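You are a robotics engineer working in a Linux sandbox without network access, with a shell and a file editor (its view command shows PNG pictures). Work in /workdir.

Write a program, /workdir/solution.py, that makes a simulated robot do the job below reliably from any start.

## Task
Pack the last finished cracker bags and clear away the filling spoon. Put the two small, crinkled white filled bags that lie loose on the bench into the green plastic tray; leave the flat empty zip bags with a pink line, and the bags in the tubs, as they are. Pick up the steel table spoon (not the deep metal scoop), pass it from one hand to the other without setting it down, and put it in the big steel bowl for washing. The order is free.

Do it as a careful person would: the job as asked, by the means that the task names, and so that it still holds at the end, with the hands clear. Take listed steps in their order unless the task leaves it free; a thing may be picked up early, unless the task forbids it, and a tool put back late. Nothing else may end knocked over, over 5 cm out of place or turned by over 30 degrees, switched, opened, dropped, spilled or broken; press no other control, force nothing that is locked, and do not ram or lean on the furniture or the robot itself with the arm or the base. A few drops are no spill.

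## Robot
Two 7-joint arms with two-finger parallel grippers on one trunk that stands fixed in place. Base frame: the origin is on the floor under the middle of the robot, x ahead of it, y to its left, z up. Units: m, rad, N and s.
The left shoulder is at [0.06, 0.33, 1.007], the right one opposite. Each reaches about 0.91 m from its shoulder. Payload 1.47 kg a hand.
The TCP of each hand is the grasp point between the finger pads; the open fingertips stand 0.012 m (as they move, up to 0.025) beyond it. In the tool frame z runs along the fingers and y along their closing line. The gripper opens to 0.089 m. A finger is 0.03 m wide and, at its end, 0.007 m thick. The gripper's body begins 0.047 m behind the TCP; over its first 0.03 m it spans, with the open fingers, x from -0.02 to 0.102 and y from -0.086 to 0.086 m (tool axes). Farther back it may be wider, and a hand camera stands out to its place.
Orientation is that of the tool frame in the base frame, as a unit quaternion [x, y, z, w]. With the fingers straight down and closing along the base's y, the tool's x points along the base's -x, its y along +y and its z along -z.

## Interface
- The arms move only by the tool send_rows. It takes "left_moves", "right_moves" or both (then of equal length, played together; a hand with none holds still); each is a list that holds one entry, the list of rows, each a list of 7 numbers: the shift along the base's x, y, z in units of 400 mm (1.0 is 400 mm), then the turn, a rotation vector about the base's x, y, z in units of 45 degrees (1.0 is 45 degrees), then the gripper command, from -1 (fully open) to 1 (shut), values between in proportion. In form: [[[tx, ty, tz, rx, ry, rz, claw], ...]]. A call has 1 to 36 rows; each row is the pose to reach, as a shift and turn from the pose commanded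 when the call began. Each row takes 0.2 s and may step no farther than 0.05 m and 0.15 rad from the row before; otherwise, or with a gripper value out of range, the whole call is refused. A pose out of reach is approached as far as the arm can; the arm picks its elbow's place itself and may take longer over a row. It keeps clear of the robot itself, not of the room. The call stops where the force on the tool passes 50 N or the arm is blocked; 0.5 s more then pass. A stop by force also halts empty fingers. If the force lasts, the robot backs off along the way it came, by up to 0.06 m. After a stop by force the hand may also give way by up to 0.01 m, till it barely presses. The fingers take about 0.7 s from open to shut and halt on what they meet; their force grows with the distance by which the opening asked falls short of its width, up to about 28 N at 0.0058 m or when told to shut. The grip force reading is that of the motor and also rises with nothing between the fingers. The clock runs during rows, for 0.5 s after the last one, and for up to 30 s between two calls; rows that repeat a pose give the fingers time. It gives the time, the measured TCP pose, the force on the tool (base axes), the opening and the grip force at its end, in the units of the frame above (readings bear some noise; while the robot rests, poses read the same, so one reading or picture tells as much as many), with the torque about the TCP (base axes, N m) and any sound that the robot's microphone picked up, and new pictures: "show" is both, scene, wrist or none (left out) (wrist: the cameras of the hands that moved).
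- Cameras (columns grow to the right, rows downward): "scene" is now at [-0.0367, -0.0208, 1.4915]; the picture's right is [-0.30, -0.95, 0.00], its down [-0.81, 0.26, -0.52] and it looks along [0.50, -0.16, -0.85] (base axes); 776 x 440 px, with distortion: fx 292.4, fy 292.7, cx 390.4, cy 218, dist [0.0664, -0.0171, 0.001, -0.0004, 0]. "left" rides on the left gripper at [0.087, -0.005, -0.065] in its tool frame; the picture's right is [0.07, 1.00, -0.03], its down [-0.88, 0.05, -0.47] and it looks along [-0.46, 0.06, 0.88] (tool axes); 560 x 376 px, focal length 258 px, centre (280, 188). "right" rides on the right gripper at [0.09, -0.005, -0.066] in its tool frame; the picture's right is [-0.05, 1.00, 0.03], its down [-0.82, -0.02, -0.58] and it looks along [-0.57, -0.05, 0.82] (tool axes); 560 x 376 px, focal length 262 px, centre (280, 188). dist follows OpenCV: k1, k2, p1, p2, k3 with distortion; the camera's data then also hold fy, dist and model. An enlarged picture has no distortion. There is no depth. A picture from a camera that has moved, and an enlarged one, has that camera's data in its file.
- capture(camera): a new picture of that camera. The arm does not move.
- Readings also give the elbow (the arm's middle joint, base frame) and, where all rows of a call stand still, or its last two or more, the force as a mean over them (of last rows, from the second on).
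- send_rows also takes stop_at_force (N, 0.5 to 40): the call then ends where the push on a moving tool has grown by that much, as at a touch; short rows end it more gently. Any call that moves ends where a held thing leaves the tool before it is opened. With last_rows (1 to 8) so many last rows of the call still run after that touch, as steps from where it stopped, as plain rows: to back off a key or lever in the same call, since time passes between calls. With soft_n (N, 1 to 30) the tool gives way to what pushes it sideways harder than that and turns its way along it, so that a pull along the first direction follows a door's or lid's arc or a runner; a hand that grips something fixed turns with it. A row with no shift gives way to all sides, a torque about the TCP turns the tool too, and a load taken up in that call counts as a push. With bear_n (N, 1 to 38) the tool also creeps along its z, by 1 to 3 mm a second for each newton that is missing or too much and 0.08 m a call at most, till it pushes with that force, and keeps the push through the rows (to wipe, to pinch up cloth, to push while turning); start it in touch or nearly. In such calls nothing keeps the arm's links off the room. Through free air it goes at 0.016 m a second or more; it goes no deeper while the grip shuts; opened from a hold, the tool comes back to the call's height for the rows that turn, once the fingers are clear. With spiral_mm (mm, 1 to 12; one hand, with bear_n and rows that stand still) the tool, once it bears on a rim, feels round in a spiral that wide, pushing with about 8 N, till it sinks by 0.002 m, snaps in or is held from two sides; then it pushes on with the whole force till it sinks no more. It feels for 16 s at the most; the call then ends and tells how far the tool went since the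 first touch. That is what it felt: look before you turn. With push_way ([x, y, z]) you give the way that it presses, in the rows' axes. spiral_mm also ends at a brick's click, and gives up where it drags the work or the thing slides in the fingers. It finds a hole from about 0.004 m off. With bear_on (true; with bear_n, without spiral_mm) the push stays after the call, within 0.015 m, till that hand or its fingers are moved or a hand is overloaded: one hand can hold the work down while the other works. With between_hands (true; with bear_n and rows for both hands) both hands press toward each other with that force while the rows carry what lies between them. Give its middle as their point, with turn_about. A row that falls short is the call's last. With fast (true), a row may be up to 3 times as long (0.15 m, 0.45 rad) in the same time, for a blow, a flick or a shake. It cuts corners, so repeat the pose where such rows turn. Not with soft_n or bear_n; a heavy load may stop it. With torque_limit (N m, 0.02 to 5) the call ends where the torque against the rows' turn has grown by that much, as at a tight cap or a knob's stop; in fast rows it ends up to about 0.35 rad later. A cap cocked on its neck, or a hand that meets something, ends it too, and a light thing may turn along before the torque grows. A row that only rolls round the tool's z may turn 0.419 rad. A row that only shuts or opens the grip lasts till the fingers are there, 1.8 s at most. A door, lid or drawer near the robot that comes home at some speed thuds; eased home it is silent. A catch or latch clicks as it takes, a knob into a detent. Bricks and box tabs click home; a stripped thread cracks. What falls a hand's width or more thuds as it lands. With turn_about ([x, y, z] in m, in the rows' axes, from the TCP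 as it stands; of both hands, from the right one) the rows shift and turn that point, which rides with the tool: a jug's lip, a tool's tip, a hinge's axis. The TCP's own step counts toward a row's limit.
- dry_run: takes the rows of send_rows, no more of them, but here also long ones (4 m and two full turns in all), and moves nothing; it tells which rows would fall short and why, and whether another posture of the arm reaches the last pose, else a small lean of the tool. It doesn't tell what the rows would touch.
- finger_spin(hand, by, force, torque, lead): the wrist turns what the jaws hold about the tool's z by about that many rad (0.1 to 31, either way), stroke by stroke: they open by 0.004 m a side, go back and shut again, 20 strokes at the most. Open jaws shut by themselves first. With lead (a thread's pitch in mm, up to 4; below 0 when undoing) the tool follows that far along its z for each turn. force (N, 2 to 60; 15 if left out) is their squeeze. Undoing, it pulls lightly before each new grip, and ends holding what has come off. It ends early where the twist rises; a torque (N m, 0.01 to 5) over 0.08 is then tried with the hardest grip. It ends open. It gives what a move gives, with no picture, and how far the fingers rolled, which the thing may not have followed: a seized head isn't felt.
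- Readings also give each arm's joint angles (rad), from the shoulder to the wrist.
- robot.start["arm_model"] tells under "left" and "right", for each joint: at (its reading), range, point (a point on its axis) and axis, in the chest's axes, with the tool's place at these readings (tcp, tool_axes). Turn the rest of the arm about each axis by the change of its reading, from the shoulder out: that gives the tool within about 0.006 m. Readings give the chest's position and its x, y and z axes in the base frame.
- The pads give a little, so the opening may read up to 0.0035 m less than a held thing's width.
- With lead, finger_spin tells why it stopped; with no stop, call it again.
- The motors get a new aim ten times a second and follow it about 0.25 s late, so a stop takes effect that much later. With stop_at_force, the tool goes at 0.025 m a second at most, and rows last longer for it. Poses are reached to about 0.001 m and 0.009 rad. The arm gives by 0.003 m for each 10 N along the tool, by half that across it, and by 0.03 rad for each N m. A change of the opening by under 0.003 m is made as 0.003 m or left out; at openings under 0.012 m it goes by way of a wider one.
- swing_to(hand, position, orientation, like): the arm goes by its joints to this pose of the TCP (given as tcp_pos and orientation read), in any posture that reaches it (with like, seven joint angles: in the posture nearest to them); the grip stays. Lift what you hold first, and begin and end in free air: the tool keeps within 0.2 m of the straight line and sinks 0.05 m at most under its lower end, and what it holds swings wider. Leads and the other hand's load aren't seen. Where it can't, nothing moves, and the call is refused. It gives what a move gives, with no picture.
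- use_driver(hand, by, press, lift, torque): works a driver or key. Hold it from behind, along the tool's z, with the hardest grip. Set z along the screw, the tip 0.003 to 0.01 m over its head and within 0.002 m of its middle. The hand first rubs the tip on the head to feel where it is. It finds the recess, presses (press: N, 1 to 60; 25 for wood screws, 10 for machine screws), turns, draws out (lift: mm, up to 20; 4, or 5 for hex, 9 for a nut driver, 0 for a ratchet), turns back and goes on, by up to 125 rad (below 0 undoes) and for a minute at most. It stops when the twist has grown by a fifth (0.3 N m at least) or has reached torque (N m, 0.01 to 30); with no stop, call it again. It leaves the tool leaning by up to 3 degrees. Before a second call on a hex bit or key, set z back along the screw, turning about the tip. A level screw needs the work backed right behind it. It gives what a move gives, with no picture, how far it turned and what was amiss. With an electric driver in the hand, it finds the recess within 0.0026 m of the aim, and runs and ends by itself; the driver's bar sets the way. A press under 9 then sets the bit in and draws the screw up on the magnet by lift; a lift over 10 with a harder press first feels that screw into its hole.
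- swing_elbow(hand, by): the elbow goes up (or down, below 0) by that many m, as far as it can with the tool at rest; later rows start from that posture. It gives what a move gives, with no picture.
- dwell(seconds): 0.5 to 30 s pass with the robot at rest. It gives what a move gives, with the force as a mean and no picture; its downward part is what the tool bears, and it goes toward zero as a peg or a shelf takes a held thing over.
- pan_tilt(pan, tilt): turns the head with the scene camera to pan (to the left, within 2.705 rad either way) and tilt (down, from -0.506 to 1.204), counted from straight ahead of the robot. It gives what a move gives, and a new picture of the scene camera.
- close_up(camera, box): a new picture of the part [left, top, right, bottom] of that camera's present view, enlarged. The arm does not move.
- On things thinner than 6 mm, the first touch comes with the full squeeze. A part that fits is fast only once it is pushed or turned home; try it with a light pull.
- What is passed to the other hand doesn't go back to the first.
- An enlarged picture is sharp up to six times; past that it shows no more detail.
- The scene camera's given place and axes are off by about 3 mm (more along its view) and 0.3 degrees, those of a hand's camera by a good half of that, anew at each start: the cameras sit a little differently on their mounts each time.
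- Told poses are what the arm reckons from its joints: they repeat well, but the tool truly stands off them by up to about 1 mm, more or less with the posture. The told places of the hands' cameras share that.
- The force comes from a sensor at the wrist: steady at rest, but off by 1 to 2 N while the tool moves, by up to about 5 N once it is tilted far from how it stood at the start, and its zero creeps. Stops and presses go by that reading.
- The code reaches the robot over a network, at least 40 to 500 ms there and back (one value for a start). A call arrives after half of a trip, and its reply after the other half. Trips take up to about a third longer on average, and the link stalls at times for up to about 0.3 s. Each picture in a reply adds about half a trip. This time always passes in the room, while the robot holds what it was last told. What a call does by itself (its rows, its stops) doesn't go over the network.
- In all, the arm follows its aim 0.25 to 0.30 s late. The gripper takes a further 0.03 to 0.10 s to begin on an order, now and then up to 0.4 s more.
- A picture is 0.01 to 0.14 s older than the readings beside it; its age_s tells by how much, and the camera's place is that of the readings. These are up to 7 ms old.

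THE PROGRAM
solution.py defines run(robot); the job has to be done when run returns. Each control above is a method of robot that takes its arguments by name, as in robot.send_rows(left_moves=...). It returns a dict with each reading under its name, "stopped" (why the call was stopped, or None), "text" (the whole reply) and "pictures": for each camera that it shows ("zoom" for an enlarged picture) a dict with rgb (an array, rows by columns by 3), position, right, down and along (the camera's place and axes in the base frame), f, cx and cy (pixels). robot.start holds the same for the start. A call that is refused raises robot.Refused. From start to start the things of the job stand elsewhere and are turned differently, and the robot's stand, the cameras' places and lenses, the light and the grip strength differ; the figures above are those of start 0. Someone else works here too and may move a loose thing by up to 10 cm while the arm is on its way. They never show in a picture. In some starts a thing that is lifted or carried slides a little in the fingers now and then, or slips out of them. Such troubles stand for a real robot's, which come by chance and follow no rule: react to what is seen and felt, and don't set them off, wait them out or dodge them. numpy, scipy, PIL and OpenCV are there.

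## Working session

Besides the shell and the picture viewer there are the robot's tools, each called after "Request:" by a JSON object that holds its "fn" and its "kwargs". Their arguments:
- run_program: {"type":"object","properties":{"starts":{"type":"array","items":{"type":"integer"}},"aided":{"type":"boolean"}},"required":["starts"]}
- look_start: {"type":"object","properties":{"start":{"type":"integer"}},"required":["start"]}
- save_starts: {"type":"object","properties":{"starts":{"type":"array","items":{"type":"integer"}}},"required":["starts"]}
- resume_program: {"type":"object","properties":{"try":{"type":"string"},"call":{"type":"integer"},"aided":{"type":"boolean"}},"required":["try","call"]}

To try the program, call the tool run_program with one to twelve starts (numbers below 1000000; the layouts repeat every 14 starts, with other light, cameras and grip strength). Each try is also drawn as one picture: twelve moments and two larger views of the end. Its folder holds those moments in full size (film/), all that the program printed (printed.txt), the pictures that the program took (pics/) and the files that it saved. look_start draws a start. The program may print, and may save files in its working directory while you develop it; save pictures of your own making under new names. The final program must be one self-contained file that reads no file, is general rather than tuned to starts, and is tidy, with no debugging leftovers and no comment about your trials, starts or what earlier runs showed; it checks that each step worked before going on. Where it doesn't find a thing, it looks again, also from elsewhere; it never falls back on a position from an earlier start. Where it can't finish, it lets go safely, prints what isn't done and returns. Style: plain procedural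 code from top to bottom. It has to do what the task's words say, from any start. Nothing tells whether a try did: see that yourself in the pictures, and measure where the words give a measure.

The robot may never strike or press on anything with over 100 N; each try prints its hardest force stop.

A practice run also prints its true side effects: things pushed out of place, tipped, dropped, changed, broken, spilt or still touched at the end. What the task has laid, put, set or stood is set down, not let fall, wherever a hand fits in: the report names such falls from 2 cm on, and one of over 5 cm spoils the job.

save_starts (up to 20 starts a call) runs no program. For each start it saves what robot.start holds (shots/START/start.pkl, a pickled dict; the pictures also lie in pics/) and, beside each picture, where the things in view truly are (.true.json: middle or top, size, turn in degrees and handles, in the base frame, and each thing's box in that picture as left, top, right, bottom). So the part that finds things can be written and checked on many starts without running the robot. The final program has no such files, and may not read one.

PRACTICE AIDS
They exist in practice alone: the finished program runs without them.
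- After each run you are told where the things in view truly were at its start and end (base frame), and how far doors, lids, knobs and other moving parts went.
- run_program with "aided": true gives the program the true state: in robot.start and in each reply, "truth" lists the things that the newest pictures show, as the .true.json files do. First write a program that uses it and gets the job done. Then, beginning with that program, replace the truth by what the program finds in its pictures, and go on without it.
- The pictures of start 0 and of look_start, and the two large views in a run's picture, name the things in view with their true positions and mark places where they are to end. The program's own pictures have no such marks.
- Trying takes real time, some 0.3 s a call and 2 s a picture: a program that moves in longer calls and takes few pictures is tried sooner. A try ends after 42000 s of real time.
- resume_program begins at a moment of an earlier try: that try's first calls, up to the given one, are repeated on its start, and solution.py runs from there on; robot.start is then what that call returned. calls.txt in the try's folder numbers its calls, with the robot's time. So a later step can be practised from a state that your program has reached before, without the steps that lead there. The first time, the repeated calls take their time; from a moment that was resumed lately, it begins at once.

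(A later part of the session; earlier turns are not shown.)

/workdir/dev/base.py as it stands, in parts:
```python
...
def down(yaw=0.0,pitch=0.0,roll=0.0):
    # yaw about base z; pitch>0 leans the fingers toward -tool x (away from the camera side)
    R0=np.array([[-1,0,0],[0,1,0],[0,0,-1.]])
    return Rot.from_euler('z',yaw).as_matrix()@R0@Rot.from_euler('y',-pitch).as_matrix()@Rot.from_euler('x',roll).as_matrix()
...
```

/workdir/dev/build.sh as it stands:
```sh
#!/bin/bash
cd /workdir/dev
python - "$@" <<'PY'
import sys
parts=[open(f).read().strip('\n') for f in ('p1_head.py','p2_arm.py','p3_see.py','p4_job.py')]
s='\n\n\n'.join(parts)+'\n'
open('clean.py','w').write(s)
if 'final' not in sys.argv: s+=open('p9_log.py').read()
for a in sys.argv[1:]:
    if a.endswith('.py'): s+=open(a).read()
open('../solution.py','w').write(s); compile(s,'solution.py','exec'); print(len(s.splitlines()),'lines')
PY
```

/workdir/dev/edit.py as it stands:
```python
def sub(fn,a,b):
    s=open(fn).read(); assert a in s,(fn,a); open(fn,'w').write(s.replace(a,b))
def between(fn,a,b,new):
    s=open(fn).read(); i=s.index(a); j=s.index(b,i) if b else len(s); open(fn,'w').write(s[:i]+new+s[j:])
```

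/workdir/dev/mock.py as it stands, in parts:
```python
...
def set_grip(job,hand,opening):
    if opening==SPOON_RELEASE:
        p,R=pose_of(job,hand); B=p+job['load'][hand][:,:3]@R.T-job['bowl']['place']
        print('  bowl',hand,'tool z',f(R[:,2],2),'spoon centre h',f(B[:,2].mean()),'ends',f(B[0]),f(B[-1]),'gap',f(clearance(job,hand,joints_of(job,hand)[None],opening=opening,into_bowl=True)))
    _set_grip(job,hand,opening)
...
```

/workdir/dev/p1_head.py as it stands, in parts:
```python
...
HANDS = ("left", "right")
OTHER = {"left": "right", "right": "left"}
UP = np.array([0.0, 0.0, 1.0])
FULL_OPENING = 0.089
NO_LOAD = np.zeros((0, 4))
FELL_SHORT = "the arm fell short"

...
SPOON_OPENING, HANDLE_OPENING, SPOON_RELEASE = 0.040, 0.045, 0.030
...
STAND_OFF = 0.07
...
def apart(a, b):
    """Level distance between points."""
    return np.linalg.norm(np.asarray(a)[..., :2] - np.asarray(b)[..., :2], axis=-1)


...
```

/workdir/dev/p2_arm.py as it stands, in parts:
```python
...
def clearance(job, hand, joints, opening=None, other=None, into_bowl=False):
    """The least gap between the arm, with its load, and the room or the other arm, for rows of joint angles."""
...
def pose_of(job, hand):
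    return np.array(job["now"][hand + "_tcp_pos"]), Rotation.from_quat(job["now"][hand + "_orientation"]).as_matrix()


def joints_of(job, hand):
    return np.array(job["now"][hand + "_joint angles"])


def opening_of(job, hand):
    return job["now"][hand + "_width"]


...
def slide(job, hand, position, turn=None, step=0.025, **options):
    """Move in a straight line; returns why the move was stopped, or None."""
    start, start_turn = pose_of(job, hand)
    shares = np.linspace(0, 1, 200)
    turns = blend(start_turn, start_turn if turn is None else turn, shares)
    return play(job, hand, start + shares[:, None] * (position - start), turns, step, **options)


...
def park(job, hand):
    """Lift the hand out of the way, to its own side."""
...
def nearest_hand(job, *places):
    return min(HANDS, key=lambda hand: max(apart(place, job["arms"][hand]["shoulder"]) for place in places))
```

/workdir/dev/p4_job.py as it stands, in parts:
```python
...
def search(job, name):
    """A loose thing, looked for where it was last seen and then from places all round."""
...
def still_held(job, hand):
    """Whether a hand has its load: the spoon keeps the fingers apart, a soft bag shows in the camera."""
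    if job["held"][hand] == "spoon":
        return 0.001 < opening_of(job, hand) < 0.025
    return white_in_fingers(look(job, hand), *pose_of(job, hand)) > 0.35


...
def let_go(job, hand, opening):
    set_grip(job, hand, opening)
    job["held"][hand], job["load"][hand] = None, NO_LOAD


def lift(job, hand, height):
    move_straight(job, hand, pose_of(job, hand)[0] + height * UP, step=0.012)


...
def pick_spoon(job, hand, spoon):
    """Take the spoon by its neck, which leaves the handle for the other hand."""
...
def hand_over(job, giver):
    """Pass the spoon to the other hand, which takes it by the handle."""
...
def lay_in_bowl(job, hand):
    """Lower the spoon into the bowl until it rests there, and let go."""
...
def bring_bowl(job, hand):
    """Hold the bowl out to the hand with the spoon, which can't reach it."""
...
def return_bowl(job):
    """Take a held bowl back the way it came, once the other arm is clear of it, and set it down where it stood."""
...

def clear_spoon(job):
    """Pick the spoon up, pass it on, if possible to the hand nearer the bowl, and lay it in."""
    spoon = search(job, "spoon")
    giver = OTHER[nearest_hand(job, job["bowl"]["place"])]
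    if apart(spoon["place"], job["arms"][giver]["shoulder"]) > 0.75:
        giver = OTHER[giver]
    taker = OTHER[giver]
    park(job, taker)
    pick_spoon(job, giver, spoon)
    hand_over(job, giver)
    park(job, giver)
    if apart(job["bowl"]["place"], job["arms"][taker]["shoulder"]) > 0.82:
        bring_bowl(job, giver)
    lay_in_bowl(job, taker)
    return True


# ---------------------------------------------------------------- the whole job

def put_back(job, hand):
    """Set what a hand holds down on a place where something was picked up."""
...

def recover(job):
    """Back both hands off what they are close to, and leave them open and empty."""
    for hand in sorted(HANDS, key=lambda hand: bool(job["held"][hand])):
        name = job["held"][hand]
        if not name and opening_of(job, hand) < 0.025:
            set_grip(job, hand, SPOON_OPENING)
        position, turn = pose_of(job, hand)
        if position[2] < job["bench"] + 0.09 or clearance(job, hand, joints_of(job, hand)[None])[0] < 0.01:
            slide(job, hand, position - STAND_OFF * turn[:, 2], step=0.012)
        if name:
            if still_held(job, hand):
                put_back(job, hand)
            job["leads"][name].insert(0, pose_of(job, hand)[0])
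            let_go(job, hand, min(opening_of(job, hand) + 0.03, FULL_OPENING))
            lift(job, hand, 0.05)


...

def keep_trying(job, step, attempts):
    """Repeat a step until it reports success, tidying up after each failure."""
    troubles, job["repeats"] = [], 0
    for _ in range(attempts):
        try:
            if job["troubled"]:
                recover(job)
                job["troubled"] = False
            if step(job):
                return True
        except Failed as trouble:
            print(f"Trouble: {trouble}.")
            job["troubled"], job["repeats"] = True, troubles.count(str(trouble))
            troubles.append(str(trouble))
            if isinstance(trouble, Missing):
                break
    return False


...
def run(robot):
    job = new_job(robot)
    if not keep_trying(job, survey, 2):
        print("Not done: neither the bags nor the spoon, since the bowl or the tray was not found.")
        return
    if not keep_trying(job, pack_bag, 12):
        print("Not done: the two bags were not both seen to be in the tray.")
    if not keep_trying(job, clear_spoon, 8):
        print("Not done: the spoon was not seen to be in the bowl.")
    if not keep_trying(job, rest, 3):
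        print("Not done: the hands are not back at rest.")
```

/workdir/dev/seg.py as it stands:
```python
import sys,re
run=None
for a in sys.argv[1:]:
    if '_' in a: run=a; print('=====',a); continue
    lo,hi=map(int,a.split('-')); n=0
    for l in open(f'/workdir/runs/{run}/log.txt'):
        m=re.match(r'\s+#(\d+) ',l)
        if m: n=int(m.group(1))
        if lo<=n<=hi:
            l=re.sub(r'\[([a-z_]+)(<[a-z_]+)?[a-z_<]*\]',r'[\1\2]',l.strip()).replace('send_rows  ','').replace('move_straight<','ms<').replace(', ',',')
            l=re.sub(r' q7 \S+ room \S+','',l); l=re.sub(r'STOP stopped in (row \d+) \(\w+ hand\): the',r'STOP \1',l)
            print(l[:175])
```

```bash
cd /workdir/dev && cat > e3.py <<'EOF'
from edit import sub, between
between('p4_job.py', 'def clear_spoon', '# ---------------------------------------------------------------- the whole job', '''def fetch_spoon(job):
    """Pick the spoon up and pass it on, if possible to the hand nearer the bowl."""
    spoon = search(job, "spoon")
    giver = OTHER[nearest_hand(job, job["bowl"]["place"])]
    if apart(spoon["place"], job["arms"][giver]["shoulder"]) > EASY_REACH:
        giver = OTHER[giver]
    park(job, OTHER[giver])
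    pick_spoon(job, giver, spoon)
    hand_over(job, giver)


def clear_spoon(job):
    """Get the spoon from the bench into the bowl, by way of both hands."""
    if "spoon" not in job["held"].values():
        fetch_spoon(job)
    hand = next(hand for hand in HANDS if job["held"][hand])
    park(job, OTHER[hand])
    if apart(job["bowl"]["place"], job["arms"][hand]["shoulder"]) > FULL_REACH:
        bring_bowl(job, OTHER[hand])
    lay_in_bowl(job, hand)
    return True


''')
between('p4_job.py', 'def recover', 'def keep_trying', '''def back_off(job, hand):
    """Open a hand that is shut on nothing, and draw it back from what it is close to."""
    if not job["held"][hand] and opening_of(job, hand) < 0.025:
        set_grip(job, hand, SPOON_OPENING)
    position, turn = pose_of(job, hand)
    if position[2] < job["bench"] + 0.09 or clearance(job, hand, joints_of(job, hand)[None])[0] < 0.01:
        slide(job, hand, position - STAND_OFF * turn[:, 2], step=0.012)


def unload(job, hand):
    """Free a hand of its load, unless there is no place within its reach to set it down."""
    if still_held(job, hand):
        if apart(job["clear spots"], job["arms"][hand]["shoulder"]).min() > FULL_REACH:
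            return
        put_back(job, hand)
    job["leads"][job["held"][hand]].insert(0, pose_of(job, hand)[0])
    let_go(job, hand, min(opening_of(job, hand) + 0.03, FULL_OPENING))
    lift(job, hand, 0.05)


def recover(job):
    """Back both hands off what they are close to, and put back what they hold."""
    holder = job["bowl"] and job["bowl"]["held by"]
    for hand in sorted(HANDS, key=lambda hand: bool(job["held"][hand])):
        if hand != holder:
            back_off(job, hand)
    if holder:
        return_bowl(job)
    for hand in HANDS:
        if job["held"][hand]:
            unload(job, hand)


def rest(job):
    if job["bowl"]["held by"]:
        return_bowl(job)
    for hand in HANDS:
        park(job, hand)
    return not any(job["held"].values())


''')
sub('p4_job.py', '"Not done: the hands are not back at rest."', '"Not done: the hands are not both empty and at rest."')
sub('p1_head.py', 'FULL_OPENING = 0.089\n', 'FULL_OPENING = 0.089\nEASY_REACH, FULL_REACH = 0.75, 0.82\n')
EOF
python e3.py && ./build.sh && export OMP_NUM_THREADS=1 OPENBLAS_NUM_THREADS=1 && (python mock.py 10 24 38 52 0 1 2 3 4 > /tmp/a.txt 2>&1 & python mock.py 11 25 39 53 5 6 7 8 9 12 13 > /tmp/b.txt 2>&1; wait; cat /tmp/a.txt /tmp/b.txt | grep -v "^  bag" | cut -c1-230)
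```

```text
1433 lines
start 10
  handover left n 808 cost 3.21 at [0.381, 0.403, 0.886] h 0.157 lean 32 giver z [0.0, 0.0, -1.0] taker z [-0.18, 0.5, -0.85] 0.4s
  trip to [0.431, 0.264, 0.829] tcp [[0.273, 1.023, 0.925], [0.273, 1.023, 0.925], [0.178, 0.697, 0.925], [0.403, 0.372, 0.925], [0.403, 0.372, 0.925]] turn 105 q [-0.82, -0.36, 0.41, 2.53, 0.66, 1.14, -0.53]
  bowl right tool z [0.16, 0.06, -0.98] spoon centre h 0.063 ends [-0.091, -0.033, 0.089] [0.062, 0.023, 0.033] gap [0.02]
  rows 903 min gap -0.022 ['clear_spoon', 'fetch_spoon', 'hand_over', 'let_go', 'set_grip', 'set_grip'] 7.7s
start 24
  handover left n 808 cost 3.21 at [0.381, 0.403, 0.886] h 0.157 lean 32 giver z [0.0, 0.0, -1.0] taker z [-0.18, 0.5, -0.85] 0.4s
  trip to [0.431, 0.264, 0.829] tcp [[0.273, 1.023, 0.925], [0.273, 1.023, 0.925], [0.178, 0.697, 0.925], [0.403, 0.372, 0.925], [0.403, 0.372, 0.925]] turn 105 q [-0.92, -0.38, 0.5, 2.52, 0.69, 1.16, -0.55]
  bowl right tool z [0.16, 0.06, -0.98] spoon centre h 0.063 ends [-0.091, -0.033, 0.089] [0.062, 0.023, 0.033] gap [0.02]
  rows 895 min gap -0.022 ['clear_spoon', 'fetch_spoon', 'hand_over', 'let_go', 'set_grip', 'set_grip'] 7.1s
start 38
  handover left n 807 cost 3.21 at [0.381, 0.403, 0.886] h 0.157 lean 32 giver z [0.0, 0.0, -1.0] taker z [-0.18, 0.5, -0.85] 0.4s
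  trip to [0.431, 0.264, 0.829] tcp [[0.273, 1.023, 0.925], [0.273, 1.023, 0.925], [0.178, 0.697, 0.925], [0.403, 0.372, 0.925], [0.403, 0.372, 0.925]] turn 105 q [-1.09, -0.42, 0.65, 2.51, 0.75, 1.21, -0.6]
  bowl right tool z [0.16, 0.06, -0.98] spoon centre h 0.063 ends [-0.091, -0.033, 0.089] [0.062, 0.023, 0.033] gap [0.02]
  rows 889 min gap -0.022 ['clear_spoon', 'fetch_spoon', 'hand_over', 'let_go', 'set_grip', 'set_grip'] 7.1s
start 52
  handover left n 808 cost 3.21 at [0.381, 0.403, 0.886] h 0.157 lean 32 giver z [0.0, 0.0, -1.0] taker z [-0.18, 0.5, -0.85] 0.4s
  trip to [0.431, 0.264, 0.829] tcp [[0.273, 1.023, 0.925], [0.273, 1.023, 0.925], [0.178, 0.697, 0.925], [0.403, 0.372, 0.925], [0.403, 0.372, 0.925]] turn 105 q [-1.09, -0.42, 0.65, 2.51, 0.75, 1.21, -0.6]
  bowl right tool z [0.16, 0.06, -0.98] spoon centre h 0.063 ends [-0.091, -0.033, 0.089] [0.062, 0.023, 0.033] gap [0.02]
  rows 891 min gap -0.022 ['clear_spoon', 'fetch_spoon', 'hand_over', 'let_go', 'set_grip', 'set_grip'] 7.1s
start 0
  handover right n 718 cost 1.54 at [0.436, -0.194, 0.817] h 0.094 lean 32 giver z [-0.0, 0.26, -0.97] taker z [0.0, -0.29, -0.96] 0.7s
  bowl left tool z [-0.03, -0.17, -0.98] spoon centre h 0.063 ends [0.017, 0.096, 0.089] [-0.011, -0.065, 0.033] gap [0.02]
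  rows 585 min gap -0.022 ['clear_spoon', 'fetch_spoon', 'hand_over', 'let_go', 'set_grip', 'set_grip'] 6.4s
start 1
  handover right n 1395 cost 1.4 at [0.421, -0.026, 0.813] h 0.097 lean 32 giver z [-0.0, 0.0, -1.0] taker z [-0.18, -0.5, -0.85] 0.7s
  bowl left tool z [0.15, -0.25, -0.96] spoon centre h 0.057 ends [-0.05, 0.087, 0.073] [0.034, -0.059, 0.037] gap [0.01]
  rows 679 min gap -0.022 ['clear_spoon', 'fetch_spoon', 'hand_over', 'let_go', 'set_grip', 'set_grip'] 6.9s
start 2
  handover right n 896 cost 1.64 at [0.518, -0.162, 0.808] h 0.094 lean 32 giver z [-0.0, 0.26, -0.97] taker z [0.0, -0.29, -0.96] 0.7s
  bowl left tool z [0.03, -0.17, -0.98] spoon centre h 0.063 ends [-0.017, 0.096, 0.089] [0.011, -0.065, 0.033] gap [0.02]
  rows 629 min gap -0.022 ['clear_spoon', 'fetch_spoon', 'hand_over', 'let_go', 'set_grip', 'set_grip'] 6.6s
start 3
  handover right n 917 cost 1.41 at [0.357, -0.279, 0.824] h 0.097 lean 32 giver z [-0.0, 0.0, -1.0] taker z [-0.18, -0.5, -0.85] 0.8s
  bowl left tool z [-0.03, -0.17, -0.98] spoon centre h 0.063 ends [0.017, 0.096, 0.089] [-0.011, -0.065, 0.033] gap [0.02]
  rows 607 min gap -0.022 ['clear_spoon', 'fetch_spoon', 'hand_over', 'let_go', 'set_grip', 'set_grip'] 7.7s
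start 4
  handover right n 760 cost 1.58 at [0.407, -0.112, 0.82] h 0.097 lean 32 giver z [-0.0, 0.0, -1.0] taker z [-0.34, -0.41, -0.85] 0.7s
  bowl left tool z [-0.15, -0.25, -0.96] spoon centre h 0.057 ends [0.05, 0.087, 0.073] [-0.034, -0.059, 0.037] gap [0.01]
  rows 668 min gap -0.022 ['clear_spoon', 'fetch_spoon', 'hand_over', 'let_go', 'set_grip', 'set_grip'] 7.3s
start 11
  handover left n 1720 cost 2.04 at [0.409, 0.383, 0.827] h 0.097 lean 32 giver z [0.0, 0.0, -1.0] taker z [-0.18, 0.5, -0.85] 0.8s
  trip to [0.471, 0.236, 0.83] tcp [[0.355, 0.898, 0.926], [0.355, 0.898, 0.926], [0.254, 0.623, 0.926], [0.472, 0.348, 0.926], [0.472, 0.348, 0.926]] turn 90 q [-0.76, -0.06, 0.49, 2.25, 0.52, 1.14, -0.55]
  bowl right tool z [0.29, 0.0, -0.96] spoon centre h 0.057 ends [-0.101, 0.0, 0.073] [0.068, 0.0, 0.037] gap [0.01]
  rows 848 min gap -0.022 ['clear_spoon', 'fetch_spoon', 'hand_over', 'let_go', 'set_grip', 'set_grip'] 8.0s
start 25
  handover left n 1721 cost 2.04 at [0.409, 0.383, 0.827] h 0.097 lean 32 giver z [0.0, 0.0, -1.0] taker z [-0.18, 0.5, -0.85] 0.8s
  trip to [0.472, 0.236, 0.83] tcp [[0.355, 0.898, 0.926], [0.355, 0.898, 0.926], [0.254, 0.623, 0.926], [0.472, 0.348, 0.926], [0.472, 0.348, 0.926]] turn 90 q [-0.81, -0.06, 0.54, 2.25, 0.52, 1.14, -0.55]
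  bowl right tool z [0.29, 0.0, -0.96] spoon centre h 0.057 ends [-0.101, 0.0, 0.073] [0.068, 0.0, 0.037] gap [0.01]
  rows 845 min gap -0.022 ['clear_spoon', 'fetch_spoon', 'hand_over', 'let_go', 'set_grip', 'set_grip'] 7.9s
start 39
  handover left n 1719 cost 2.15 at [0.409, 0.383, 0.827] h 0.097 lean 32 giver z [0.0, 0.0, -1.0] taker z [-0.18, 0.5, -0.85] 0.8s
  trip to [0.471, 0.236, 0.83] tcp [[0.355, 0.898, 0.926], [0.355, 0.898, 0.926], [0.254, 0.623, 0.926], [0.472, 0.348, 0.926], [0.472, 0.348, 0.926]] turn 90 q [2.12, 0.07, -2.4, 2.25, 0.53, 1.15, -0.56]
  bowl right tool z [0.29, 0.0, -0.96] spoon centre h 0.057 ends [-0.101, 0.0, 0.073] [0.068, 0.0, 0.037] gap [0.01]
  rows 839 min gap -0.022 ['clear_spoon', 'fetch_spoon', 'hand_over', 'let_go', 'set_grip', 'set_grip'] 7.8s
start 53
  handover left n 1721 cost 2.07 at [0.409, 0.383, 0.827] h 0.097 lean 32 giver z [0.0, 0.0, -1.0] taker z [-0.18, 0.5, -0.85] 0.8s
  trip to [0.471, 0.237, 0.83] tcp [[0.355, 0.898, 0.926], [0.355, 0.898, 0.926], [0.268, 0.621, 0.926], [0.501, 0.345, 0.926], [0.501, 0.345, 0.926]] turn 105 q [-1.01, 0.15, 0.82, 2.05, 0.31, 1.21, -0.6]
  bowl right tool z [0.29, 0.0, -0.96] spoon centre h 0.057 ends [-0.101, 0.0, 0.073] [0.068, 0.0, 0.037] gap [0.01]
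  rows 856 min gap -0.022 ['clear_spoon', 'fetch_spoon', 'hand_over', 'let_go', 'set_grip', 'set_grip'] 7.8s
start 5
  handover right n 953 cost 1.37 at [0.397, -0.136, 0.813] h 0.097 lean 32 giver z [-0.0, 0.0, -1.0] taker z [-0.18, -0.5, -0.85] 0.7s
  bowl left tool z [-0.05, -0.29, -0.96] spoon centre h 0.057 ends [0.017, 0.099, 0.073] [-0.012, -0.067, 0.037] gap [0.01]
  rows 629 min gap -0.022 ['clear_spoon', 'fetch_spoon', 'hand_over', 'let_go', 'set_grip', 'set_grip'] 6.2s
start 6
  handover right n 1239 cost 1.47 at [0.407, -0.229, 0.808] h 0.097 lean 32 giver z [-0.0, 0.0, -1.0] taker z [-0.18, -0.5, -0.85] 0.9s
  bowl left tool z [-0.03, -0.17, -0.98] spoon centre h 0.063 ends [0.017, 0.096, 0.089] [-0.011, -0.065, 0.033] gap [0.02]
  rows 610 min gap -0.022 ['clear_spoon', 'fetch_spoon', 'hand_over', 'let_go', 'set_grip', 'set_grip'] 6.5s
start 7
  handover right n 1223 cost 1.35 at [0.452, -0.001, 0.808] h 0.097 lean 32 giver z [-0.0, -0.0, -1.0] taker z [0.0, -0.53, -0.85] 0.7s
  bowl left tool z [0.15, -0.25, -0.96] spoon centre h 0.057 ends [-0.05, 0.087, 0.073] [0.034, -0.059, 0.037] gap [0.01]
  rows 646 min gap -0.022 ['clear_spoon', 'fetch_spoon', 'hand_over', 'let_go', 'set_grip', 'set_grip'] 6.6s
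start 8
  handover right n 1331 cost 1.37 at [0.343, 0.011, 0.822] h 0.097 lean 32 giver z [-0.0, 0.0, -1.0] taker z [-0.46, -0.26, -0.85] 0.8s
  bowl left tool z [0.05, -0.29, -0.96] spoon centre h 0.057 ends [-0.017, 0.099, 0.073] [0.012, -0.067, 0.037] gap [0.01]
  rows 701 min gap -0.022 ['clear_spoon', 'fetch_spoon', 'hand_over', 'let_go', 'set_grip', 'set_grip'] 7.8s
start 9
  handover right n 718 cost 1.56 at [0.402, -0.21, 0.806] h 0.094 lean 32 giver z [-0.0, 0.26, -0.97] taker z [0.0, -0.29, -0.96] 0.7s
  bowl left tool z [-0.03, -0.17, -0.98] spoon centre h 0.063 ends [0.017, 0.096, 0.089] [-0.011, -0.065, 0.033] gap [0.02]
  rows 587 min gap -0.022 ['clear_spoon', 'fetch_spoon', 'hand_over', 'let_go', 'set_grip', 'set_grip'] 7.5s
start 12
  handover right n 712 cost 1.52 at [0.334, -0.153, 0.81] h 0.097 lean 32 giver z [-0.0, 0.0, -1.0] taker z [-0.18, -0.5, -0.85] 0.7s
  bowl left tool z [-0.09, -0.15, -0.98] spoon centre h 0.063 ends [0.049, 0.084, 0.089] [-0.033, -0.057, 0.033] gap [0.02]
  rows 686 min gap -0.022 ['clear_spoon', 'fetch_spoon', 'hand_over', 'let_go', 'set_grip', 'set_grip'] 7.9s
start 13
  handover right n 919 cost 1.46 at [0.513, 0.055, 0.812] h 0.097 lean 32 giver z [-0.0, 0.0, -1.0] taker z [-0.18, -0.5, -0.85] 0.5s
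  bowl left tool z [0.22, -0.19, -0.96] spoon centre h 0.057 ends [-0.077, 0.065, 0.073] [0.052, -0.044, 0.037] gap [0.01]
  rows 668 min gap -0.022 ['clear_spoon', 'fetch_spoon', 'hand_over', 'let_go', 'set_grip', 'set_grip'] 6.5s
```

Request:
{"fn": "run_program", "kwargs": {"starts": [66,80,94,108,67,81,95,28,30,43,49,55], "aided": true}}

```text
start 66: the program ran to its end; ended at 364 s after 142 calls; force stops 0; side effects: spoon on the floor; picture: runs/018_start66/film.png
truly, at the start (base frame, m): fresh cracker bag middle [0.228, 0.648, 0.739], turned 93.0 degrees; green tray top [0.581, 0.376, 0.733], turned -41.0 degrees; fresh cracker bag middle [0.368, 0.693, 0.739], turned 72.0 degrees; spoon middle [0.178, 0.83, 0.738], turned 47.0 degrees
truly, at the end (base frame, m): fresh cracker bag middle [0.553, 0.334, 0.742]; green tray top [0.581, 0.376, 0.733], turned -41.0 degrees; fresh cracker bag middle [0.573, 0.445, 0.743]; spoon middle [-0.262, 0.828, 0.023], turned -50.0 degrees; mixed cracker bag middle [0.552, 0.681, 0.909], turned 20.0 degrees; mixed cracker bag middle [0.563, 0.663, 0.87], turned 157.0 degrees; mixed cracker bag middle [0.544, 0.751, 0.927], turned 114.0 degrees; mixed cracker bag middle [0.51, 0.732, 0.882], turned -81.0 degrees; mixed cracker bag middle [0.589, 0.728, 0.916], turned -37.0 degrees; mixed cracker bag middle [0.632, 0.656, 0.913], turned 19.0 degrees; mixed cracker bag middle [0.619, 0.705, 0.926], turned 103.0 degrees; mixed cracker bag middle [0.564, 0.777, 0.917], turned -131.0 degrees; mixed cracker bag middle [0.516, 0.808, 0.895], turned -117.0 degrees; mixed cracker bag middle [0.582, 0.707, 0.844], turned 41.0 degrees; mixed cracker bag middle [0.656, 0.747, 0.941], turned -42.0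 degrees; empty zip bag middle [0.444, 0.546, 0.73], its own corners [[0.41, 0.501, 0.73], [0.472, 0.496, 0.73], [0.479, 0.588, 0.731], [0.417, 0.593, 0.729]], 100% lying open
#90 Trouble: the left hand doesn't have the spoon by its neck.
#111 Trouble: the left hand's move ended early (stopped in row 13 (left hand): the held thing left the tool; the commanded pose is now the measured one).
#140 Trouble: no loose spoon is to be seen.
#140 Not done: the spoon was not seen to be in the bowl.
#142 cpu 87.8

start 80: the program ran to its end; ended at 304 s after 109 calls; force stops 0; side effects: none; picture: runs/018_start80/film.png
truly, at the start (base frame, m): fresh cracker bag middle [0.228, 0.648, 0.739], turned 93.0 degrees; green tray top [0.581, 0.376, 0.733], turned -41.0 degrees; fresh cracker bag middle [0.368, 0.693, 0.739], turned 72.0 degrees; spoon middle [0.178, 0.83, 0.738], turned 47.0 degrees
truly, at the end (base frame, m): fresh cracker bag middle [0.551, 0.336, 0.742]; green tray top [0.581, 0.376, 0.733], turned -41.0 degrees; fresh cracker bag middle [0.613, 0.412, 0.742]; spoon middle [0.46, 0.968, 0.777], turned 135.0 degrees; mixing bowl top [0.439, 0.986, 0.733], turned -24.0 degrees; mixed cracker bag middle [0.552, 0.681, 0.909], turned 20.0 degrees; mixed cracker bag middle [0.563, 0.663, 0.87], turned 157.0 degrees; mixed cracker bag middle [0.544, 0.751, 0.927], turned 114.0 degrees; mixed cracker bag middle [0.511, 0.732, 0.882], turned -81.0 degrees; mixed cracker bag middle [0.589, 0.728, 0.916], turned -37.0 degrees; mixed cracker bag middle [0.632, 0.656, 0.913], turned 19.0 degrees; mixed cracker bag middle [0.619, 0.705, 0.926], turned 103.0 degrees; mixed cracker bag middle [0.516, 0.808, 0.895], turned -117.0 degrees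; mixed cracker bag middle [0.582, 0.707, 0.844], turned 41.0 degrees; mixed cracker bag middle [0.656, 0.747, 0.941], turned -42.0 degrees; empty zip bag middle [0.445, 0.546, 0.73], its own corners [[0.41, 0.501, 0.73], [0.472, 0.496, 0.73], [0.479, 0.588, 0.731], [0.417, 0.593, 0.729]], 100% lying open
#109 cpu 53.1

start 94: the program ran to its end; ended at 330 s after 119 calls; force stops 0; side effects: none; picture: runs/018_start94/film.png
truly, at the start (base frame, m): fresh cracker bag middle [0.228, 0.648, 0.739], turned 93.0 degrees; green tray top [0.581, 0.376, 0.733], turned -41.0 degrees; fresh cracker bag middle [0.368, 0.693, 0.739], turned 72.0 degrees; spoon middle [0.178, 0.83, 0.738], turned 47.0 degrees
truly, at the end (base frame, m): fresh cracker bag middle [0.548, 0.342, 0.742]; green tray top [0.581, 0.376, 0.733], turned -41.0 degrees; fresh cracker bag middle [0.613, 0.411, 0.742]; spoon middle [0.456, 0.975, 0.779], turned 129.0 degrees; mixing bowl top [0.44, 0.985, 0.733], turned -24.0 degrees; mixed cracker bag middle [0.584, 0.652, 0.908], turned 27.0 degrees; mixed cracker bag middle [0.564, 0.718, 0.926], turned 125.0 degrees; mixed cracker bag middle [0.533, 0.694, 0.881], turned -73.0 degrees; mixed cracker bag middle [0.601, 0.635, 0.87], turned 170.0 degrees; mixed cracker bag middle [0.613, 0.704, 0.914], turned -25.0 degrees; mixed cracker bag middle [0.577, 0.746, 0.915], turned -116.0 degrees; mixed cracker bag middle [0.523, 0.765, 0.894], turned -104.0 degrees; mixed cracker bag middle [0.545, 0.683, 0.83], turned -55.0 degrees; mixed cracker bag middle [0.645, 0.686, 0.925], turned 110.0 degrees; mixed cracker bag middle [0.669, 0.643, 0.913], turned 33.0 degrees; mixed cracker bag middle [0.527, 0.749, 0.83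], turned -111.0 degrees
#83 Trouble: a finger came down on the bowl's rim.
#90 Trouble: a finger came down on the bowl's rim.
#119 cpu 51.8

start 108: the program ran to its end; ended at 318 s after 110 calls; force stops 0; side effects: none; picture: runs/018_start108/film.png
truly, at the start (base frame, m): fresh cracker bag middle [0.228, 0.648, 0.739], turned 93.0 degrees; green tray top [0.581, 0.376, 0.733], turned -41.0 degrees; fresh cracker bag middle [0.368, 0.693, 0.739], turned 72.0 degrees; spoon middle [0.178, 0.83, 0.738], turned 47.0 degrees; mixing bowl top [0.436, 0.981, 0.733], turned -26.0 degrees
truly, at the end (base frame, m): fresh cracker bag middle [0.612, 0.408, 0.742]; green tray top [0.581, 0.376, 0.733], turned -41.0 degrees; fresh cracker bag middle [0.548, 0.337, 0.742]; spoon middle [0.464, 0.969, 0.778], turned 135.0 degrees; mixing bowl top [0.443, 0.986, 0.733], turned -26.0 degrees; mixed cracker bag middle [0.552, 0.681, 0.909], turned 20.0 degrees; mixed cracker bag middle [0.563, 0.663, 0.87], turned 157.0 degrees; mixed cracker bag middle [0.544, 0.751, 0.927], turned 114.0 degrees; mixed cracker bag middle [0.511, 0.732, 0.882], turned -81.0 degrees; mixed cracker bag middle [0.589, 0.728, 0.916], turned -37.0 degrees; mixed cracker bag middle [0.632, 0.656, 0.913], turned 19.0 degrees; mixed cracker bag middle [0.619, 0.705, 0.926], turned 103.0 degrees; mixed cracker bag middle [0.516, 0.808, 0.895], turned -117.0 degrees; mixed cracker bag middle [0.582, 0.707, 0.844], turned 41.0 degrees; mixed cracker bag middle [0.656, 0.747, 0.941], turned -42.0 degrees; empty zip bag middle [0.445, 0.546, 0.73], its own corners [[0.41, 0.501, 0.73], [0.472, 0.496, 0.73], [0.479, 0.588, 0.731], [0.417, 0.593, 0.729]], 100% lying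 open
#110 cpu 52.7

start 67: the program ran to its end; ended at 288 s after 105 calls; force stops 0; side effects: none; picture: runs/018_start67/film.png
truly, at the start (base frame, m): fresh cracker bag middle [0.446, 0.579, 0.74], turned -47.0 degrees; green tray top [0.705, 0.205, 0.734], turned -39.0 degrees; fresh cracker bag middle [0.488, 0.469, 0.74], turned -45.0 degrees; spoon middle [0.286, 0.53, 0.738], turned 45.0 degrees; mixing bowl top [0.542, 0.804, 0.734], turned -52.0 degrees; mixed cracker bag middle [0.624, 0.559, 0.883], turned -79.0 degrees; mixed cracker bag middle [0.657, 0.579, 0.927], turned 115.0 degrees; mixed cracker bag middle [0.667, 0.509, 0.91], turned 21.0 degrees; mixed cracker bag middle [0.627, 0.635, 0.895], turned -115.0 degrees; mixed cracker bag middle [0.677, 0.605, 0.918], turned -130.0 degrees; mixed cracker bag middle [0.679, 0.492, 0.87], turned 159.0 degrees; mixed cracker bag middle [0.703, 0.557, 0.916], turned -36.0 degrees; mixed cracker bag middle [0.689, 0.573, 0.878], turned -151.0 degrees; mixed cracker bag middle [0.628, 0.618, 0.83], turned -122.0 degrees; mixed cracker bag middle [0.724, 0.547, 0.895], turned -74.0 degrees; mixed cracker bag middle [0.733, 0.535, 0.927], turned 105.0 degrees
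truly, at the end (base frame, m): fresh cracker bag middle [0.679, 0.17, 0.743]; green tray top [0.705, 0.205, 0.734], turned -39.0 degrees; fresh cracker bag middle [0.735, 0.234, 0.742]; spoon middle [0.55, 0.78, 0.778], turned 91.0 degrees; mixing bowl top [0.551, 0.808, 0.734], turned -50.0 degrees; mixed cracker bag middle [0.657, 0.579, 0.927], turned 115.0 degrees; mixed cracker bag middle [0.624, 0.559, 0.883], turned -79.0 degrees; mixed cracker bag middle [0.627, 0.635, 0.895], turned -115.0 degrees; mixed cracker bag middle [0.667, 0.509, 0.91], turned 21.0 degrees; mixed cracker bag middle [0.677, 0.605, 0.918], turned -130.0 degrees; mixed cracker bag middle [0.703, 0.557, 0.916], turned -36.0 degrees; mixed cracker bag middle [0.633, 0.546, 0.832], turned -63.0 degrees; mixed cracker bag middle [0.679, 0.492, 0.87], turned 159.0 degrees; mixed cracker bag middle [0.628, 0.618, 0.83], turned -122.0 degrees; mixed cracker bag middle [0.684, 0.675, 0.918], turned -149.0 degrees; mixed cracker bag middle [0.672, 0.645, 0.87], turned -118.0 degrees
#105 cpu 51.0

start 81: the program ran to its end; ended at 331 s after 105 calls; force stops 0; side effects: none; picture: runs/018_start81/film.png
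truly, at the start (base frame, m): fresh cracker bag middle [0.446, 0.579, 0.74], turned -47.0 degrees; green tray top [0.705, 0.205, 0.734], turned -39.0 degrees; fresh cracker bag middle [0.488, 0.469, 0.74], turned -45.0 degrees; spoon middle [0.286, 0.53, 0.738], turned 45.0 degrees; mixing bowl top [0.542, 0.804, 0.734], turned -52.0 degrees; mixed cracker bag middle [0.657, 0.579, 0.927], turned 115.0 degrees; mixed cracker bag middle [0.624, 0.559, 0.883], turned -79.0 degrees; mixed cracker bag middle [0.667, 0.509, 0.91], turned 21.0 degrees; mixed cracker bag middle [0.627, 0.635, 0.895], turned -115.0 degrees; mixed cracker bag middle [0.677, 0.605, 0.918], turned -130.0 degrees; mixed cracker bag middle [0.703, 0.557, 0.916], turned -36.0 degrees; mixed cracker bag middle [0.679, 0.492, 0.87], turned 159.0 degrees; mixed cracker bag middle [0.689, 0.573, 0.878], turned -151.0 degrees; mixed cracker bag middle [0.628, 0.618, 0.83], turned -122.0 degrees; mixed cracker bag middle [0.684, 0.675, 0.918], turned -149.0 degrees; mixed cracker bag middle [0.672, 0.645, 0.87], turned -118.0 degrees
truly, at the end (base frame, m): fresh cracker bag middle [0.738, 0.242, 0.742]; green tray top [0.705, 0.205, 0.734], turned -39.0 degrees; fresh cracker bag middle [0.677, 0.163, 0.742]; spoon middle [0.549, 0.791, 0.779], turned 89.0 degrees; mixing bowl top [0.554, 0.808, 0.734], turned -50.0 degrees; mixed cracker bag middle [0.657, 0.579, 0.927], turned 115.0 degrees; mixed cracker bag middle [0.624, 0.559, 0.883], turned -79.0 degrees; mixed cracker bag middle [0.627, 0.635, 0.895], turned -115.0 degrees; mixed cracker bag middle [0.667, 0.509, 0.91], turned 21.0 degrees; mixed cracker bag middle [0.677, 0.605, 0.918], turned -130.0 degrees; mixed cracker bag middle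 [0.703, 0.557, 0.916], turned -36.0 degrees; mixed cracker bag middle [0.633, 0.546, 0.832], turned -63.0 degrees; mixed cracker bag middle [0.679, 0.492, 0.87], turned 159.0 degrees; mixed cracker bag middle [0.628, 0.618, 0.83], turned -122.0 degrees; mixed cracker bag middle [0.684, 0.675, 0.918], turned -149.0 degrees; mixed cracker bag middle [0.672, 0.645, 0.87], turned -118.0 degrees
#105 cpu 52.0

start 95: the program ran to its end; ended at 321 s after 110 calls; force stops 0; side effects: none; picture: runs/018_start95/film.png
truly, at the start (base frame, m): fresh cracker bag middle [0.446, 0.579, 0.74], turned -47.0 degrees; green tray top [0.705, 0.205, 0.734], turned -39.0 degrees; fresh cracker bag middle [0.488, 0.469, 0.74], turned -45.0 degrees; spoon middle [0.286, 0.53, 0.738], turned 45.0 degrees; mixing bowl top [0.542, 0.804, 0.734], turned -52.0 degrees; mixed cracker bag middle [0.657, 0.579, 0.927], turned 115.0 degrees; mixed cracker bag middle [0.624, 0.559, 0.883], turned -79.0 degrees; mixed cracker bag middle [0.667, 0.509, 0.91], turned 21.0 degrees; mixed cracker bag middle [0.627, 0.635, 0.895], turned -115.0 degrees; mixed cracker bag middle [0.677, 0.605, 0.918], turned -130.0 degrees; mixed cracker bag middle [0.703, 0.557, 0.916], turned -36.0 degrees; mixed cracker bag middle [0.679, 0.492, 0.87], turned 159.0 degrees; mixed cracker bag middle [0.689, 0.573, 0.878], turned -151.0 degrees; mixed cracker bag middle [0.687, 0.604, 0.899], turned 113.0 degrees; mixed cracker bag middle [0.628, 0.618, 0.83], turned -122.0 degrees; mixed cracker bag middle [0.672, 0.645, 0.87], turned -118.0 degrees
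truly, at the end (base frame, m): fresh cracker bag middle [0.676, 0.169, 0.742]; green tray top [0.705, 0.205, 0.734], turned -39.0 degrees; fresh cracker bag middle [0.741, 0.241, 0.742]; spoon middle [0.552, 0.78, 0.778], turned 89.0 degrees; mixing bowl top [0.552, 0.807, 0.734], turned -51.0 degrees; mixed cracker bag middle [0.657, 0.579, 0.927], turned 115.0 degrees; mixed cracker bag middle [0.624, 0.559, 0.883], turned -79.0 degrees; mixed cracker bag middle [0.627, 0.635, 0.895], turned -115.0 degrees; mixed cracker bag middle [0.667, 0.509, 0.91], turned 21.0 degrees; mixed cracker bag middle [0.677, 0.605, 0.918], turned -130.0 degrees; mixed cracker bag middle [0.703, 0.557, 0.916], turned -36.0 degrees; mixed cracker bag middle [0.633, 0.546, 0.832], turned -63.0 degrees; mixed cracker bag middle [0.679, 0.492, 0.87], turned 159.0 degrees; mixed cracker bag middle [0.628, 0.618, 0.83], turned -122.0 degrees; mixed cracker bag middle [0.684, 0.675, 0.918], turned -149.0 degrees; mixed cracker bag middle [0.672, 0.645, 0.87], turned -118.0 degrees
#110 cpu 51.5

start 28: the program ran to its end; ended at 222 s after 91 calls; force stops 0; side effects: none; picture: runs/018_start28/film.png
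truly, at the start (base frame, m): fresh cracker bag middle [0.439, -0.039, 0.733], turned 15.0 degrees; green tray top [0.894, -0.175, 0.727], turned -1.0 degrees; fresh cracker bag middle [0.545, -0.049, 0.733], turned -91.0 degrees; spoon middle [0.428, -0.177, 0.732], turned -13.0 degrees; mixing bowl top [0.393, 0.162, 0.727], turned -13.0 degrees; mixed cracker bag middle [0.589, 0.184, 0.911], turned -111.0 degrees; mixed cracker bag middle [0.569, 0.117, 0.888], turned -78.0 degrees; steel mixing bowl middle [0.393, 0.162, 0.785], turned -13.0 degrees; mixed cracker bag middle [0.626, 0.124, 0.911], turned -92.0 degrees; mixed cracker bag middle [0.627, 0.092, 0.92], turned 153.0 degrees; mixed cracker bag middle [0.632, 0.182, 0.917], turned -172.0 degrees; mixed cracker bag middle [0.581, 0.177, 0.854], turned -124.0 degrees; mixed cracker bag middle [0.598, 0.153, 0.863], turned -80.0 degrees; mixed cracker bag middle [0.613, 0.055, 0.876], turned -41.0 degrees; mixed cracker bag middle [0.58, 0.104, 0.823], turned -85.0 degrees; mixed cracker bag middle [0.621, 0.137, 0.843], turned 176.0 degrees
truly, at the end (base frame, m): fresh cracker bag middle [0.808, -0.226, 0.736]; green tray top [0.894, -0.175, 0.727], turned -1.0 degrees; fresh cracker bag middle [0.842, -0.121, 0.735]; spoon middle [0.398, 0.186, 0.772], turned -99.0 degrees; mixing bowl top [0.393, 0.16, 0.727], turned -13.0 degrees
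#91 cpu 51.6

start 30: the program ran to its end; ended at 256 s after 95 calls; force stops 0; side effects: none; picture: runs/018_start30/film.png
truly, at the start (base frame, m): fresh cracker bag middle [0.489, 0.04, 0.724], turned 5.0 degrees; green tray top [0.932, -0.165, 0.718], turned 0.0 degrees; fresh cracker bag middle [0.535, -0.133, 0.724], turned 37.0 degrees; spoon middle [0.362, -0.06, 0.723], turned -118.0 degrees; mixing bowl top [0.404, 0.254, 0.718], turned 177.0 degrees; mixed cracker bag middle [0.601, 0.12, 0.88], turned -76.0 degrees; mixed cracker bag middle [0.62, 0.187, 0.902], turned -110.0 degrees; steel mixing bowl middle [0.404, 0.254, 0.776], turned 177.0 degrees; mixed cracker bag middle [0.658, 0.128, 0.902], turned -90.0 degrees; mixed cracker bag middle [0.66, 0.096, 0.911], turned 154.0 degrees; mixed cracker bag middle [0.662, 0.186, 0.908], turned -171.0 degrees; mixed cracker bag middle [0.612, 0.18, 0.845], turned -123.0 degrees; mixed cracker bag middle [0.63, 0.156, 0.854], turned -79.0 degrees; mixed cracker bag middle [0.647, 0.059, 0.867], turned -40.0 degrees; mixed cracker bag middle [0.613, 0.107, 0.815], turned -83.0 degrees; mixed cracker bag middle [0.653, 0.14, 0.834], turned 177.0 degrees
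truly, at the end (base frame, m): fresh cracker bag middle [0.839, -0.12, 0.727]; green tray top [0.932, -0.165, 0.718], turned 0.0 degrees; fresh cracker bag middle [0.844, -0.217, 0.727]; spoon middle [0.406, 0.272, 0.764], turned -71.0 degrees; mixing bowl top [0.405, 0.251, 0.718], turned 176.0 degrees
#95 cpu 51.3

start 43: the program ran to its end; ended at 316 s after 113 calls; force stops 0; side effects: mixing bowl was pushed out of place; spoon was dropped, not set down; spoon was let fall 17 cm into its place; picture: runs/018_start43/film.png
truly, at the start (base frame, m): fresh cracker bag middle [0.568, 0.039, 0.726], turned 59.0 degrees; green tray top [0.89, -0.469, 0.72], turned -36.0 degrees; fresh cracker bag middle [0.615, -0.069, 0.726], turned 119.0 degrees; spoon middle [0.43, -0.023, 0.725], turned 146.0 degrees; mixing bowl top [0.718, 0.225, 0.72], turned -59.0 degrees
truly, at the end (base frame, m): fresh cracker bag middle [0.871, -0.516, 0.729]; green tray top [0.89, -0.469, 0.72], turned -36.0 degrees; fresh cracker bag middle [0.861, -0.414, 0.73]; spoon middle [0.765, 0.311, 0.725], turned -82.0 degrees; mixing bowl top [0.938, 0.296, 0.72], turned -73.0 degrees
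truly, parts that move: kitchen scale tare button slides from 0 (shut) to 2 (open) mm: -0 at the start, -0 to -0 on the way, -0 at the end
#87 Trouble: the left hand's move ended early (stopped in row 5 (left hand): the held thing left the tool; the commanded pose is now the measured one).
#112 Trouble: no loose spoon is to be seen.
#112 Not done: the spoon was not seen to be in the bowl.
#113 cpu 74.4

start 49: the program ran to its end; ended at 263 s after 95 calls; force stops 0; side effects: none; picture: runs/018_start49/film.png
truly, at the start (base frame, m): fresh cracker bag middle [0.487, 0.094, 0.721], turned 61.0 degrees; green tray top [0.885, -0.372, 0.715], turned -34.0 degrees; fresh cracker bag middle [0.611, 0.022, 0.721], turned -127.0 degrees; spoon middle [0.445, 0.01, 0.72], turned -24.0 degrees; mixing bowl top [0.653, 0.285, 0.715], turned -38.0 degrees
truly, at the end (base frame, m): fresh cracker bag middle [0.914, -0.335, 0.724]; green tray top [0.885, -0.372, 0.715], turned -34.0 degrees; fresh cracker bag middle [0.813, -0.383, 0.724]; spoon middle [0.649, 0.294, 0.759], turned -57.0 degrees; mixing bowl top [0.654, 0.284, 0.715], turned -38.0 degrees
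#95 cpu 51.7

start 55: the program ran to its end; ended at 256 s after 93 calls; force stops 0; side effects: none; picture: runs/018_start55/film.png
truly, at the start (base frame, m): fresh cracker bag middle [0.656, 0.099, 0.723], turned -76.0 degrees; green tray top [0.928, -0.373, 0.717], turned 142.0 degrees; fresh cracker bag middle [0.719, 0.0, 0.723], turned 43.0 degrees; spoon middle [0.51, 0.068, 0.722], turned -46.0 degrees
truly, at the end (base frame, m): fresh cracker bag middle [0.915, -0.296, 0.725]; green tray top [0.928, -0.373, 0.717], turned 142.0 degrees; fresh cracker bag middle [0.854, -0.373, 0.726]; spoon middle [0.789, 0.311, 0.762], turned -43.0 degrees
#93 cpu 51.4
```

```bash
cd /workdir/dev && python seg.py 018_start43 70-100 | cut -c1-210
```

```text
===== 018_start43
#70 t=190.5 [set_grip<pick_spoon] R rows 2 p[0.4257,-0.0195,0.7427] w0.0075 g27.9 F[-0.3,0.3,0.1] gap 0.028
TRUTH spoon [0.43,-0.023,0.725] yaw 146.0 tilt 4
#71 t=190.5 capture right [look<look_at_neck_grip]
fit_spoon_in_fingers (0.2s): (0.81,'sag',-3,'pinch',[0.005,-0.0,0.012])
#72 t=192.7 [ms<lift] R rows 6 p[0.4254,-0.0197,0.803] w0.0075 g27.9 F[-0.5,0.2,-0.2] gap 0.089
TRUTH spoon [0.43,-0.023,0.785] yaw 146.0 tilt 4
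#73 t=194.1 [set_grip<hand_over] L rows 2 p[0.3554,0.536,1.1273] w0.0452 g0.0 F[0.1,-0.1,0.0] gap 0.119
plan_handover (0.7s): (1322,np.float64(1.38))
#74 t=202.8 [travel<hand_over] R rows 36 p[0.4245,-0.0229,0.8074] w0.0075 g28.0 F[-0.2,0.3,-0.3] gap 0.093
TRUTH spoon [0.418,-0.02,0.79] yaw -19.0 tilt 4
#75 t=207.6 [travel<hand_over] R rows 20 p[0.4233,-0.0258,0.8095] w0.0075 g27.9 F[-0.1,0.0,-0.3] gap 0.095
TRUTH spoon [0.426,-0.018,0.792] yaw -110.0 tilt 8
#76 t=209.9 swing_to  [untwist<travel] right like [0.7,0.2,0.0,2.3,0.0,0.6,2.6] elbow 1.2761 -> 1.2801 tcp moved [-0.0007,0.0007,-0.0004] q [1.3,0.3,-0.6,2.3,0.3,0.6,2.4] -> [
TRUTH spoon [0.425,-0.018,0.791] yaw -110.0 tilt 8
#77 t=209.9 capture right [look<look_at_neck_grip]
fit_spoon_in_fingers (0.2s): (0.68,'sag',6,'pinch',[0.008,0.0,0.015])
#78 t=214.2 [travel<hand_over] L rows 16 p[0.4563,0.0653,0.8532] w0.0452 g0.1 F[-0.1,-0.1,0.3] gap 0.031
#79 t=217.7 [hand_over<fetch_spoon] L rows 14 p[0.4446,0.0314,0.7938] w0.0452 g0.0 F[0.1,0.0,0.1] gap 0.013
#80 t=219.1 [set_grip<hand_over] L rows 2 p[0.4442,0.0318,0.7937] w0.0116 g27.8 F[-2.5,1.1,0.1] gap -0.003
TRUTH spoon [0.426,-0.019,0.791] yaw -110.0 tilt 8
#81 t=220.5 [set_grip<let_go] R rows 2 p[0.4234,-0.0259,0.8092] w0.0401 g0.0 F[-0.2,-0.1,0.2] gap -0.013
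TRUTH spoon [0.426,-0.018,0.791] yaw -110.0 tilt 8
#82 t=222.3 [ms<hand_over] R rows 6 p[0.4221,-0.0291,0.8792] w0.0401 g0.1 F[0.0,0.1,0.3] gap 0.055
TRUTH spoon [0.426,-0.019,0.79] yaw -110.0 tilt 8
#83 t=226.4 [travel<park] R rows 17 p[0.3548,-0.5357,1.1267] w0.0401 g0.0 F[0.0,0.6,-0.2] gap 0.127
TRUTH spoon [0.426,-0.018,0.79] yaw -110.0 tilt 8
#84 t=228.5 swing_to  [untwist<travel] right like [-0.6,-0.4,-0.0,2.0,0.0,1.6,0.4] elbow 1.273 -> 1.299 tcp moved [-0.0006,-0.0003,-0.0002] q [0.5,-0.6,-0.7,1.9,-0.4,1.7,0.8] 
TRUTH spoon [0.426,-0.018,0.79] yaw -110.0 tilt 9
#85 t=234.0 [travel<lay_in_bowl] L rows 20 p[0.6856,0.2801,0.9565] w0.0116 g27.5 F[-1.0,-0.1,-0.6] gap 0.060
TRUTH spoon [0.695,0.264,0.899] yaw -60.0 tilt 66
TRUTH mixing bowl [0.843,0.27,0.723] yaw -68.0 tilt None
TRUTH steel mixing bowl [0.846,0.271,0.781] yaw -68.0 tilt 4
#86 t=234.0 capture left [look<lay_in_bowl]
fit_rim (0.1s): (0.2,[0.853,0.26],0.838)
find_bowl (0.1s): {'place': [0.853,0.26,0.716],'held by': None}
#87 t=236.5 [travel<lay_in_bowl] L rows 5 p[0.8033,0.302,0.9561] w0.0 g23.1 F[-0.1,-0.1,-0.1] gap 0.073 STOP row 5 held thing left the tool; the commanded pose is now the meas
TRUTH spoon [0.765,0.311,0.725] yaw -82.0 tilt 13
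TRUTH mixing bowl [0.938,0.296,0.72] yaw -73.0 tilt None
Trouble: the left hand's move ended early (stopped in row 5 (left hand): the held thing left the tool; the commanded pose is now the measured one).
#88 t=237.9 [set_grip<let_go] L rows 2 p[0.8034,0.3017,0.9562] w0.0299 g0.1 F[-0.1,0.0,0.1] gap 0.073
TRUTH spoon [0.765,0.311,0.725] yaw -82.0 tilt 14
#89 t=240.0 [ms<lift] L rows 5 p[0.8019,0.3022,1.005] w0.0299 g0.0 F[-0.2,-0.1,-0.2] gap 0.149
#90 t=244.9 pan_tilt  [look_with_head<overview]
#91 t=244.9 capture scene [look<look_with_head]
find_loose (1.7s): ('spoon',[])
#92 t=250.7 [travel<park] L rows 15 p[0.3557,0.5369,1.1261] w0.0299 g0.1 F[0.1,-0.6,0.1] gap 0.120
#93 t=255.4 [travel<look_from_above] R rows 19 p[0.3746,-0.0467,1.0332] w0.0401 g0.0 F[-1.1,-0.6,0.7] gap 0.073
#94 t=255.4 capture right [look<look_from_above]
find_loose (1.7s): ('spoon',[])
#95 t=261.8 [travel<park] R rows 17 p[0.3545,-0.5366,1.1272] w0.0401 g0.0 F[0.0,0.4,0.0] gap 0.119
#96 t=265.4 [travel<look_from_above] L rows 10 p[0.5442,0.2757,1.0305] w0.0299 g0.1 F[-0.3,-0.3,0.1] gap 0.148
#97 t=265.4 capture left [look<look_from_above]
find_loose (1.9s): ('spoon',[])
#98 t=269.7 [travel<look_from_above] L rows 7 p[0.6627,0.0609,1.0327] w0.0299 g0.0 F[0.0,-0.5,0.2] gap 0.059
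#99 t=269.7 capture left [look<look_from_above]
find_loose (1.7s): ('spoon',[])
#100 t=275.8 [travel<look_from_above] L rows 13 p[0.681,0.4888,1.0305] w0.0299 g0.1 F[-0.2,0.1,-0.5] gap 0.220
```

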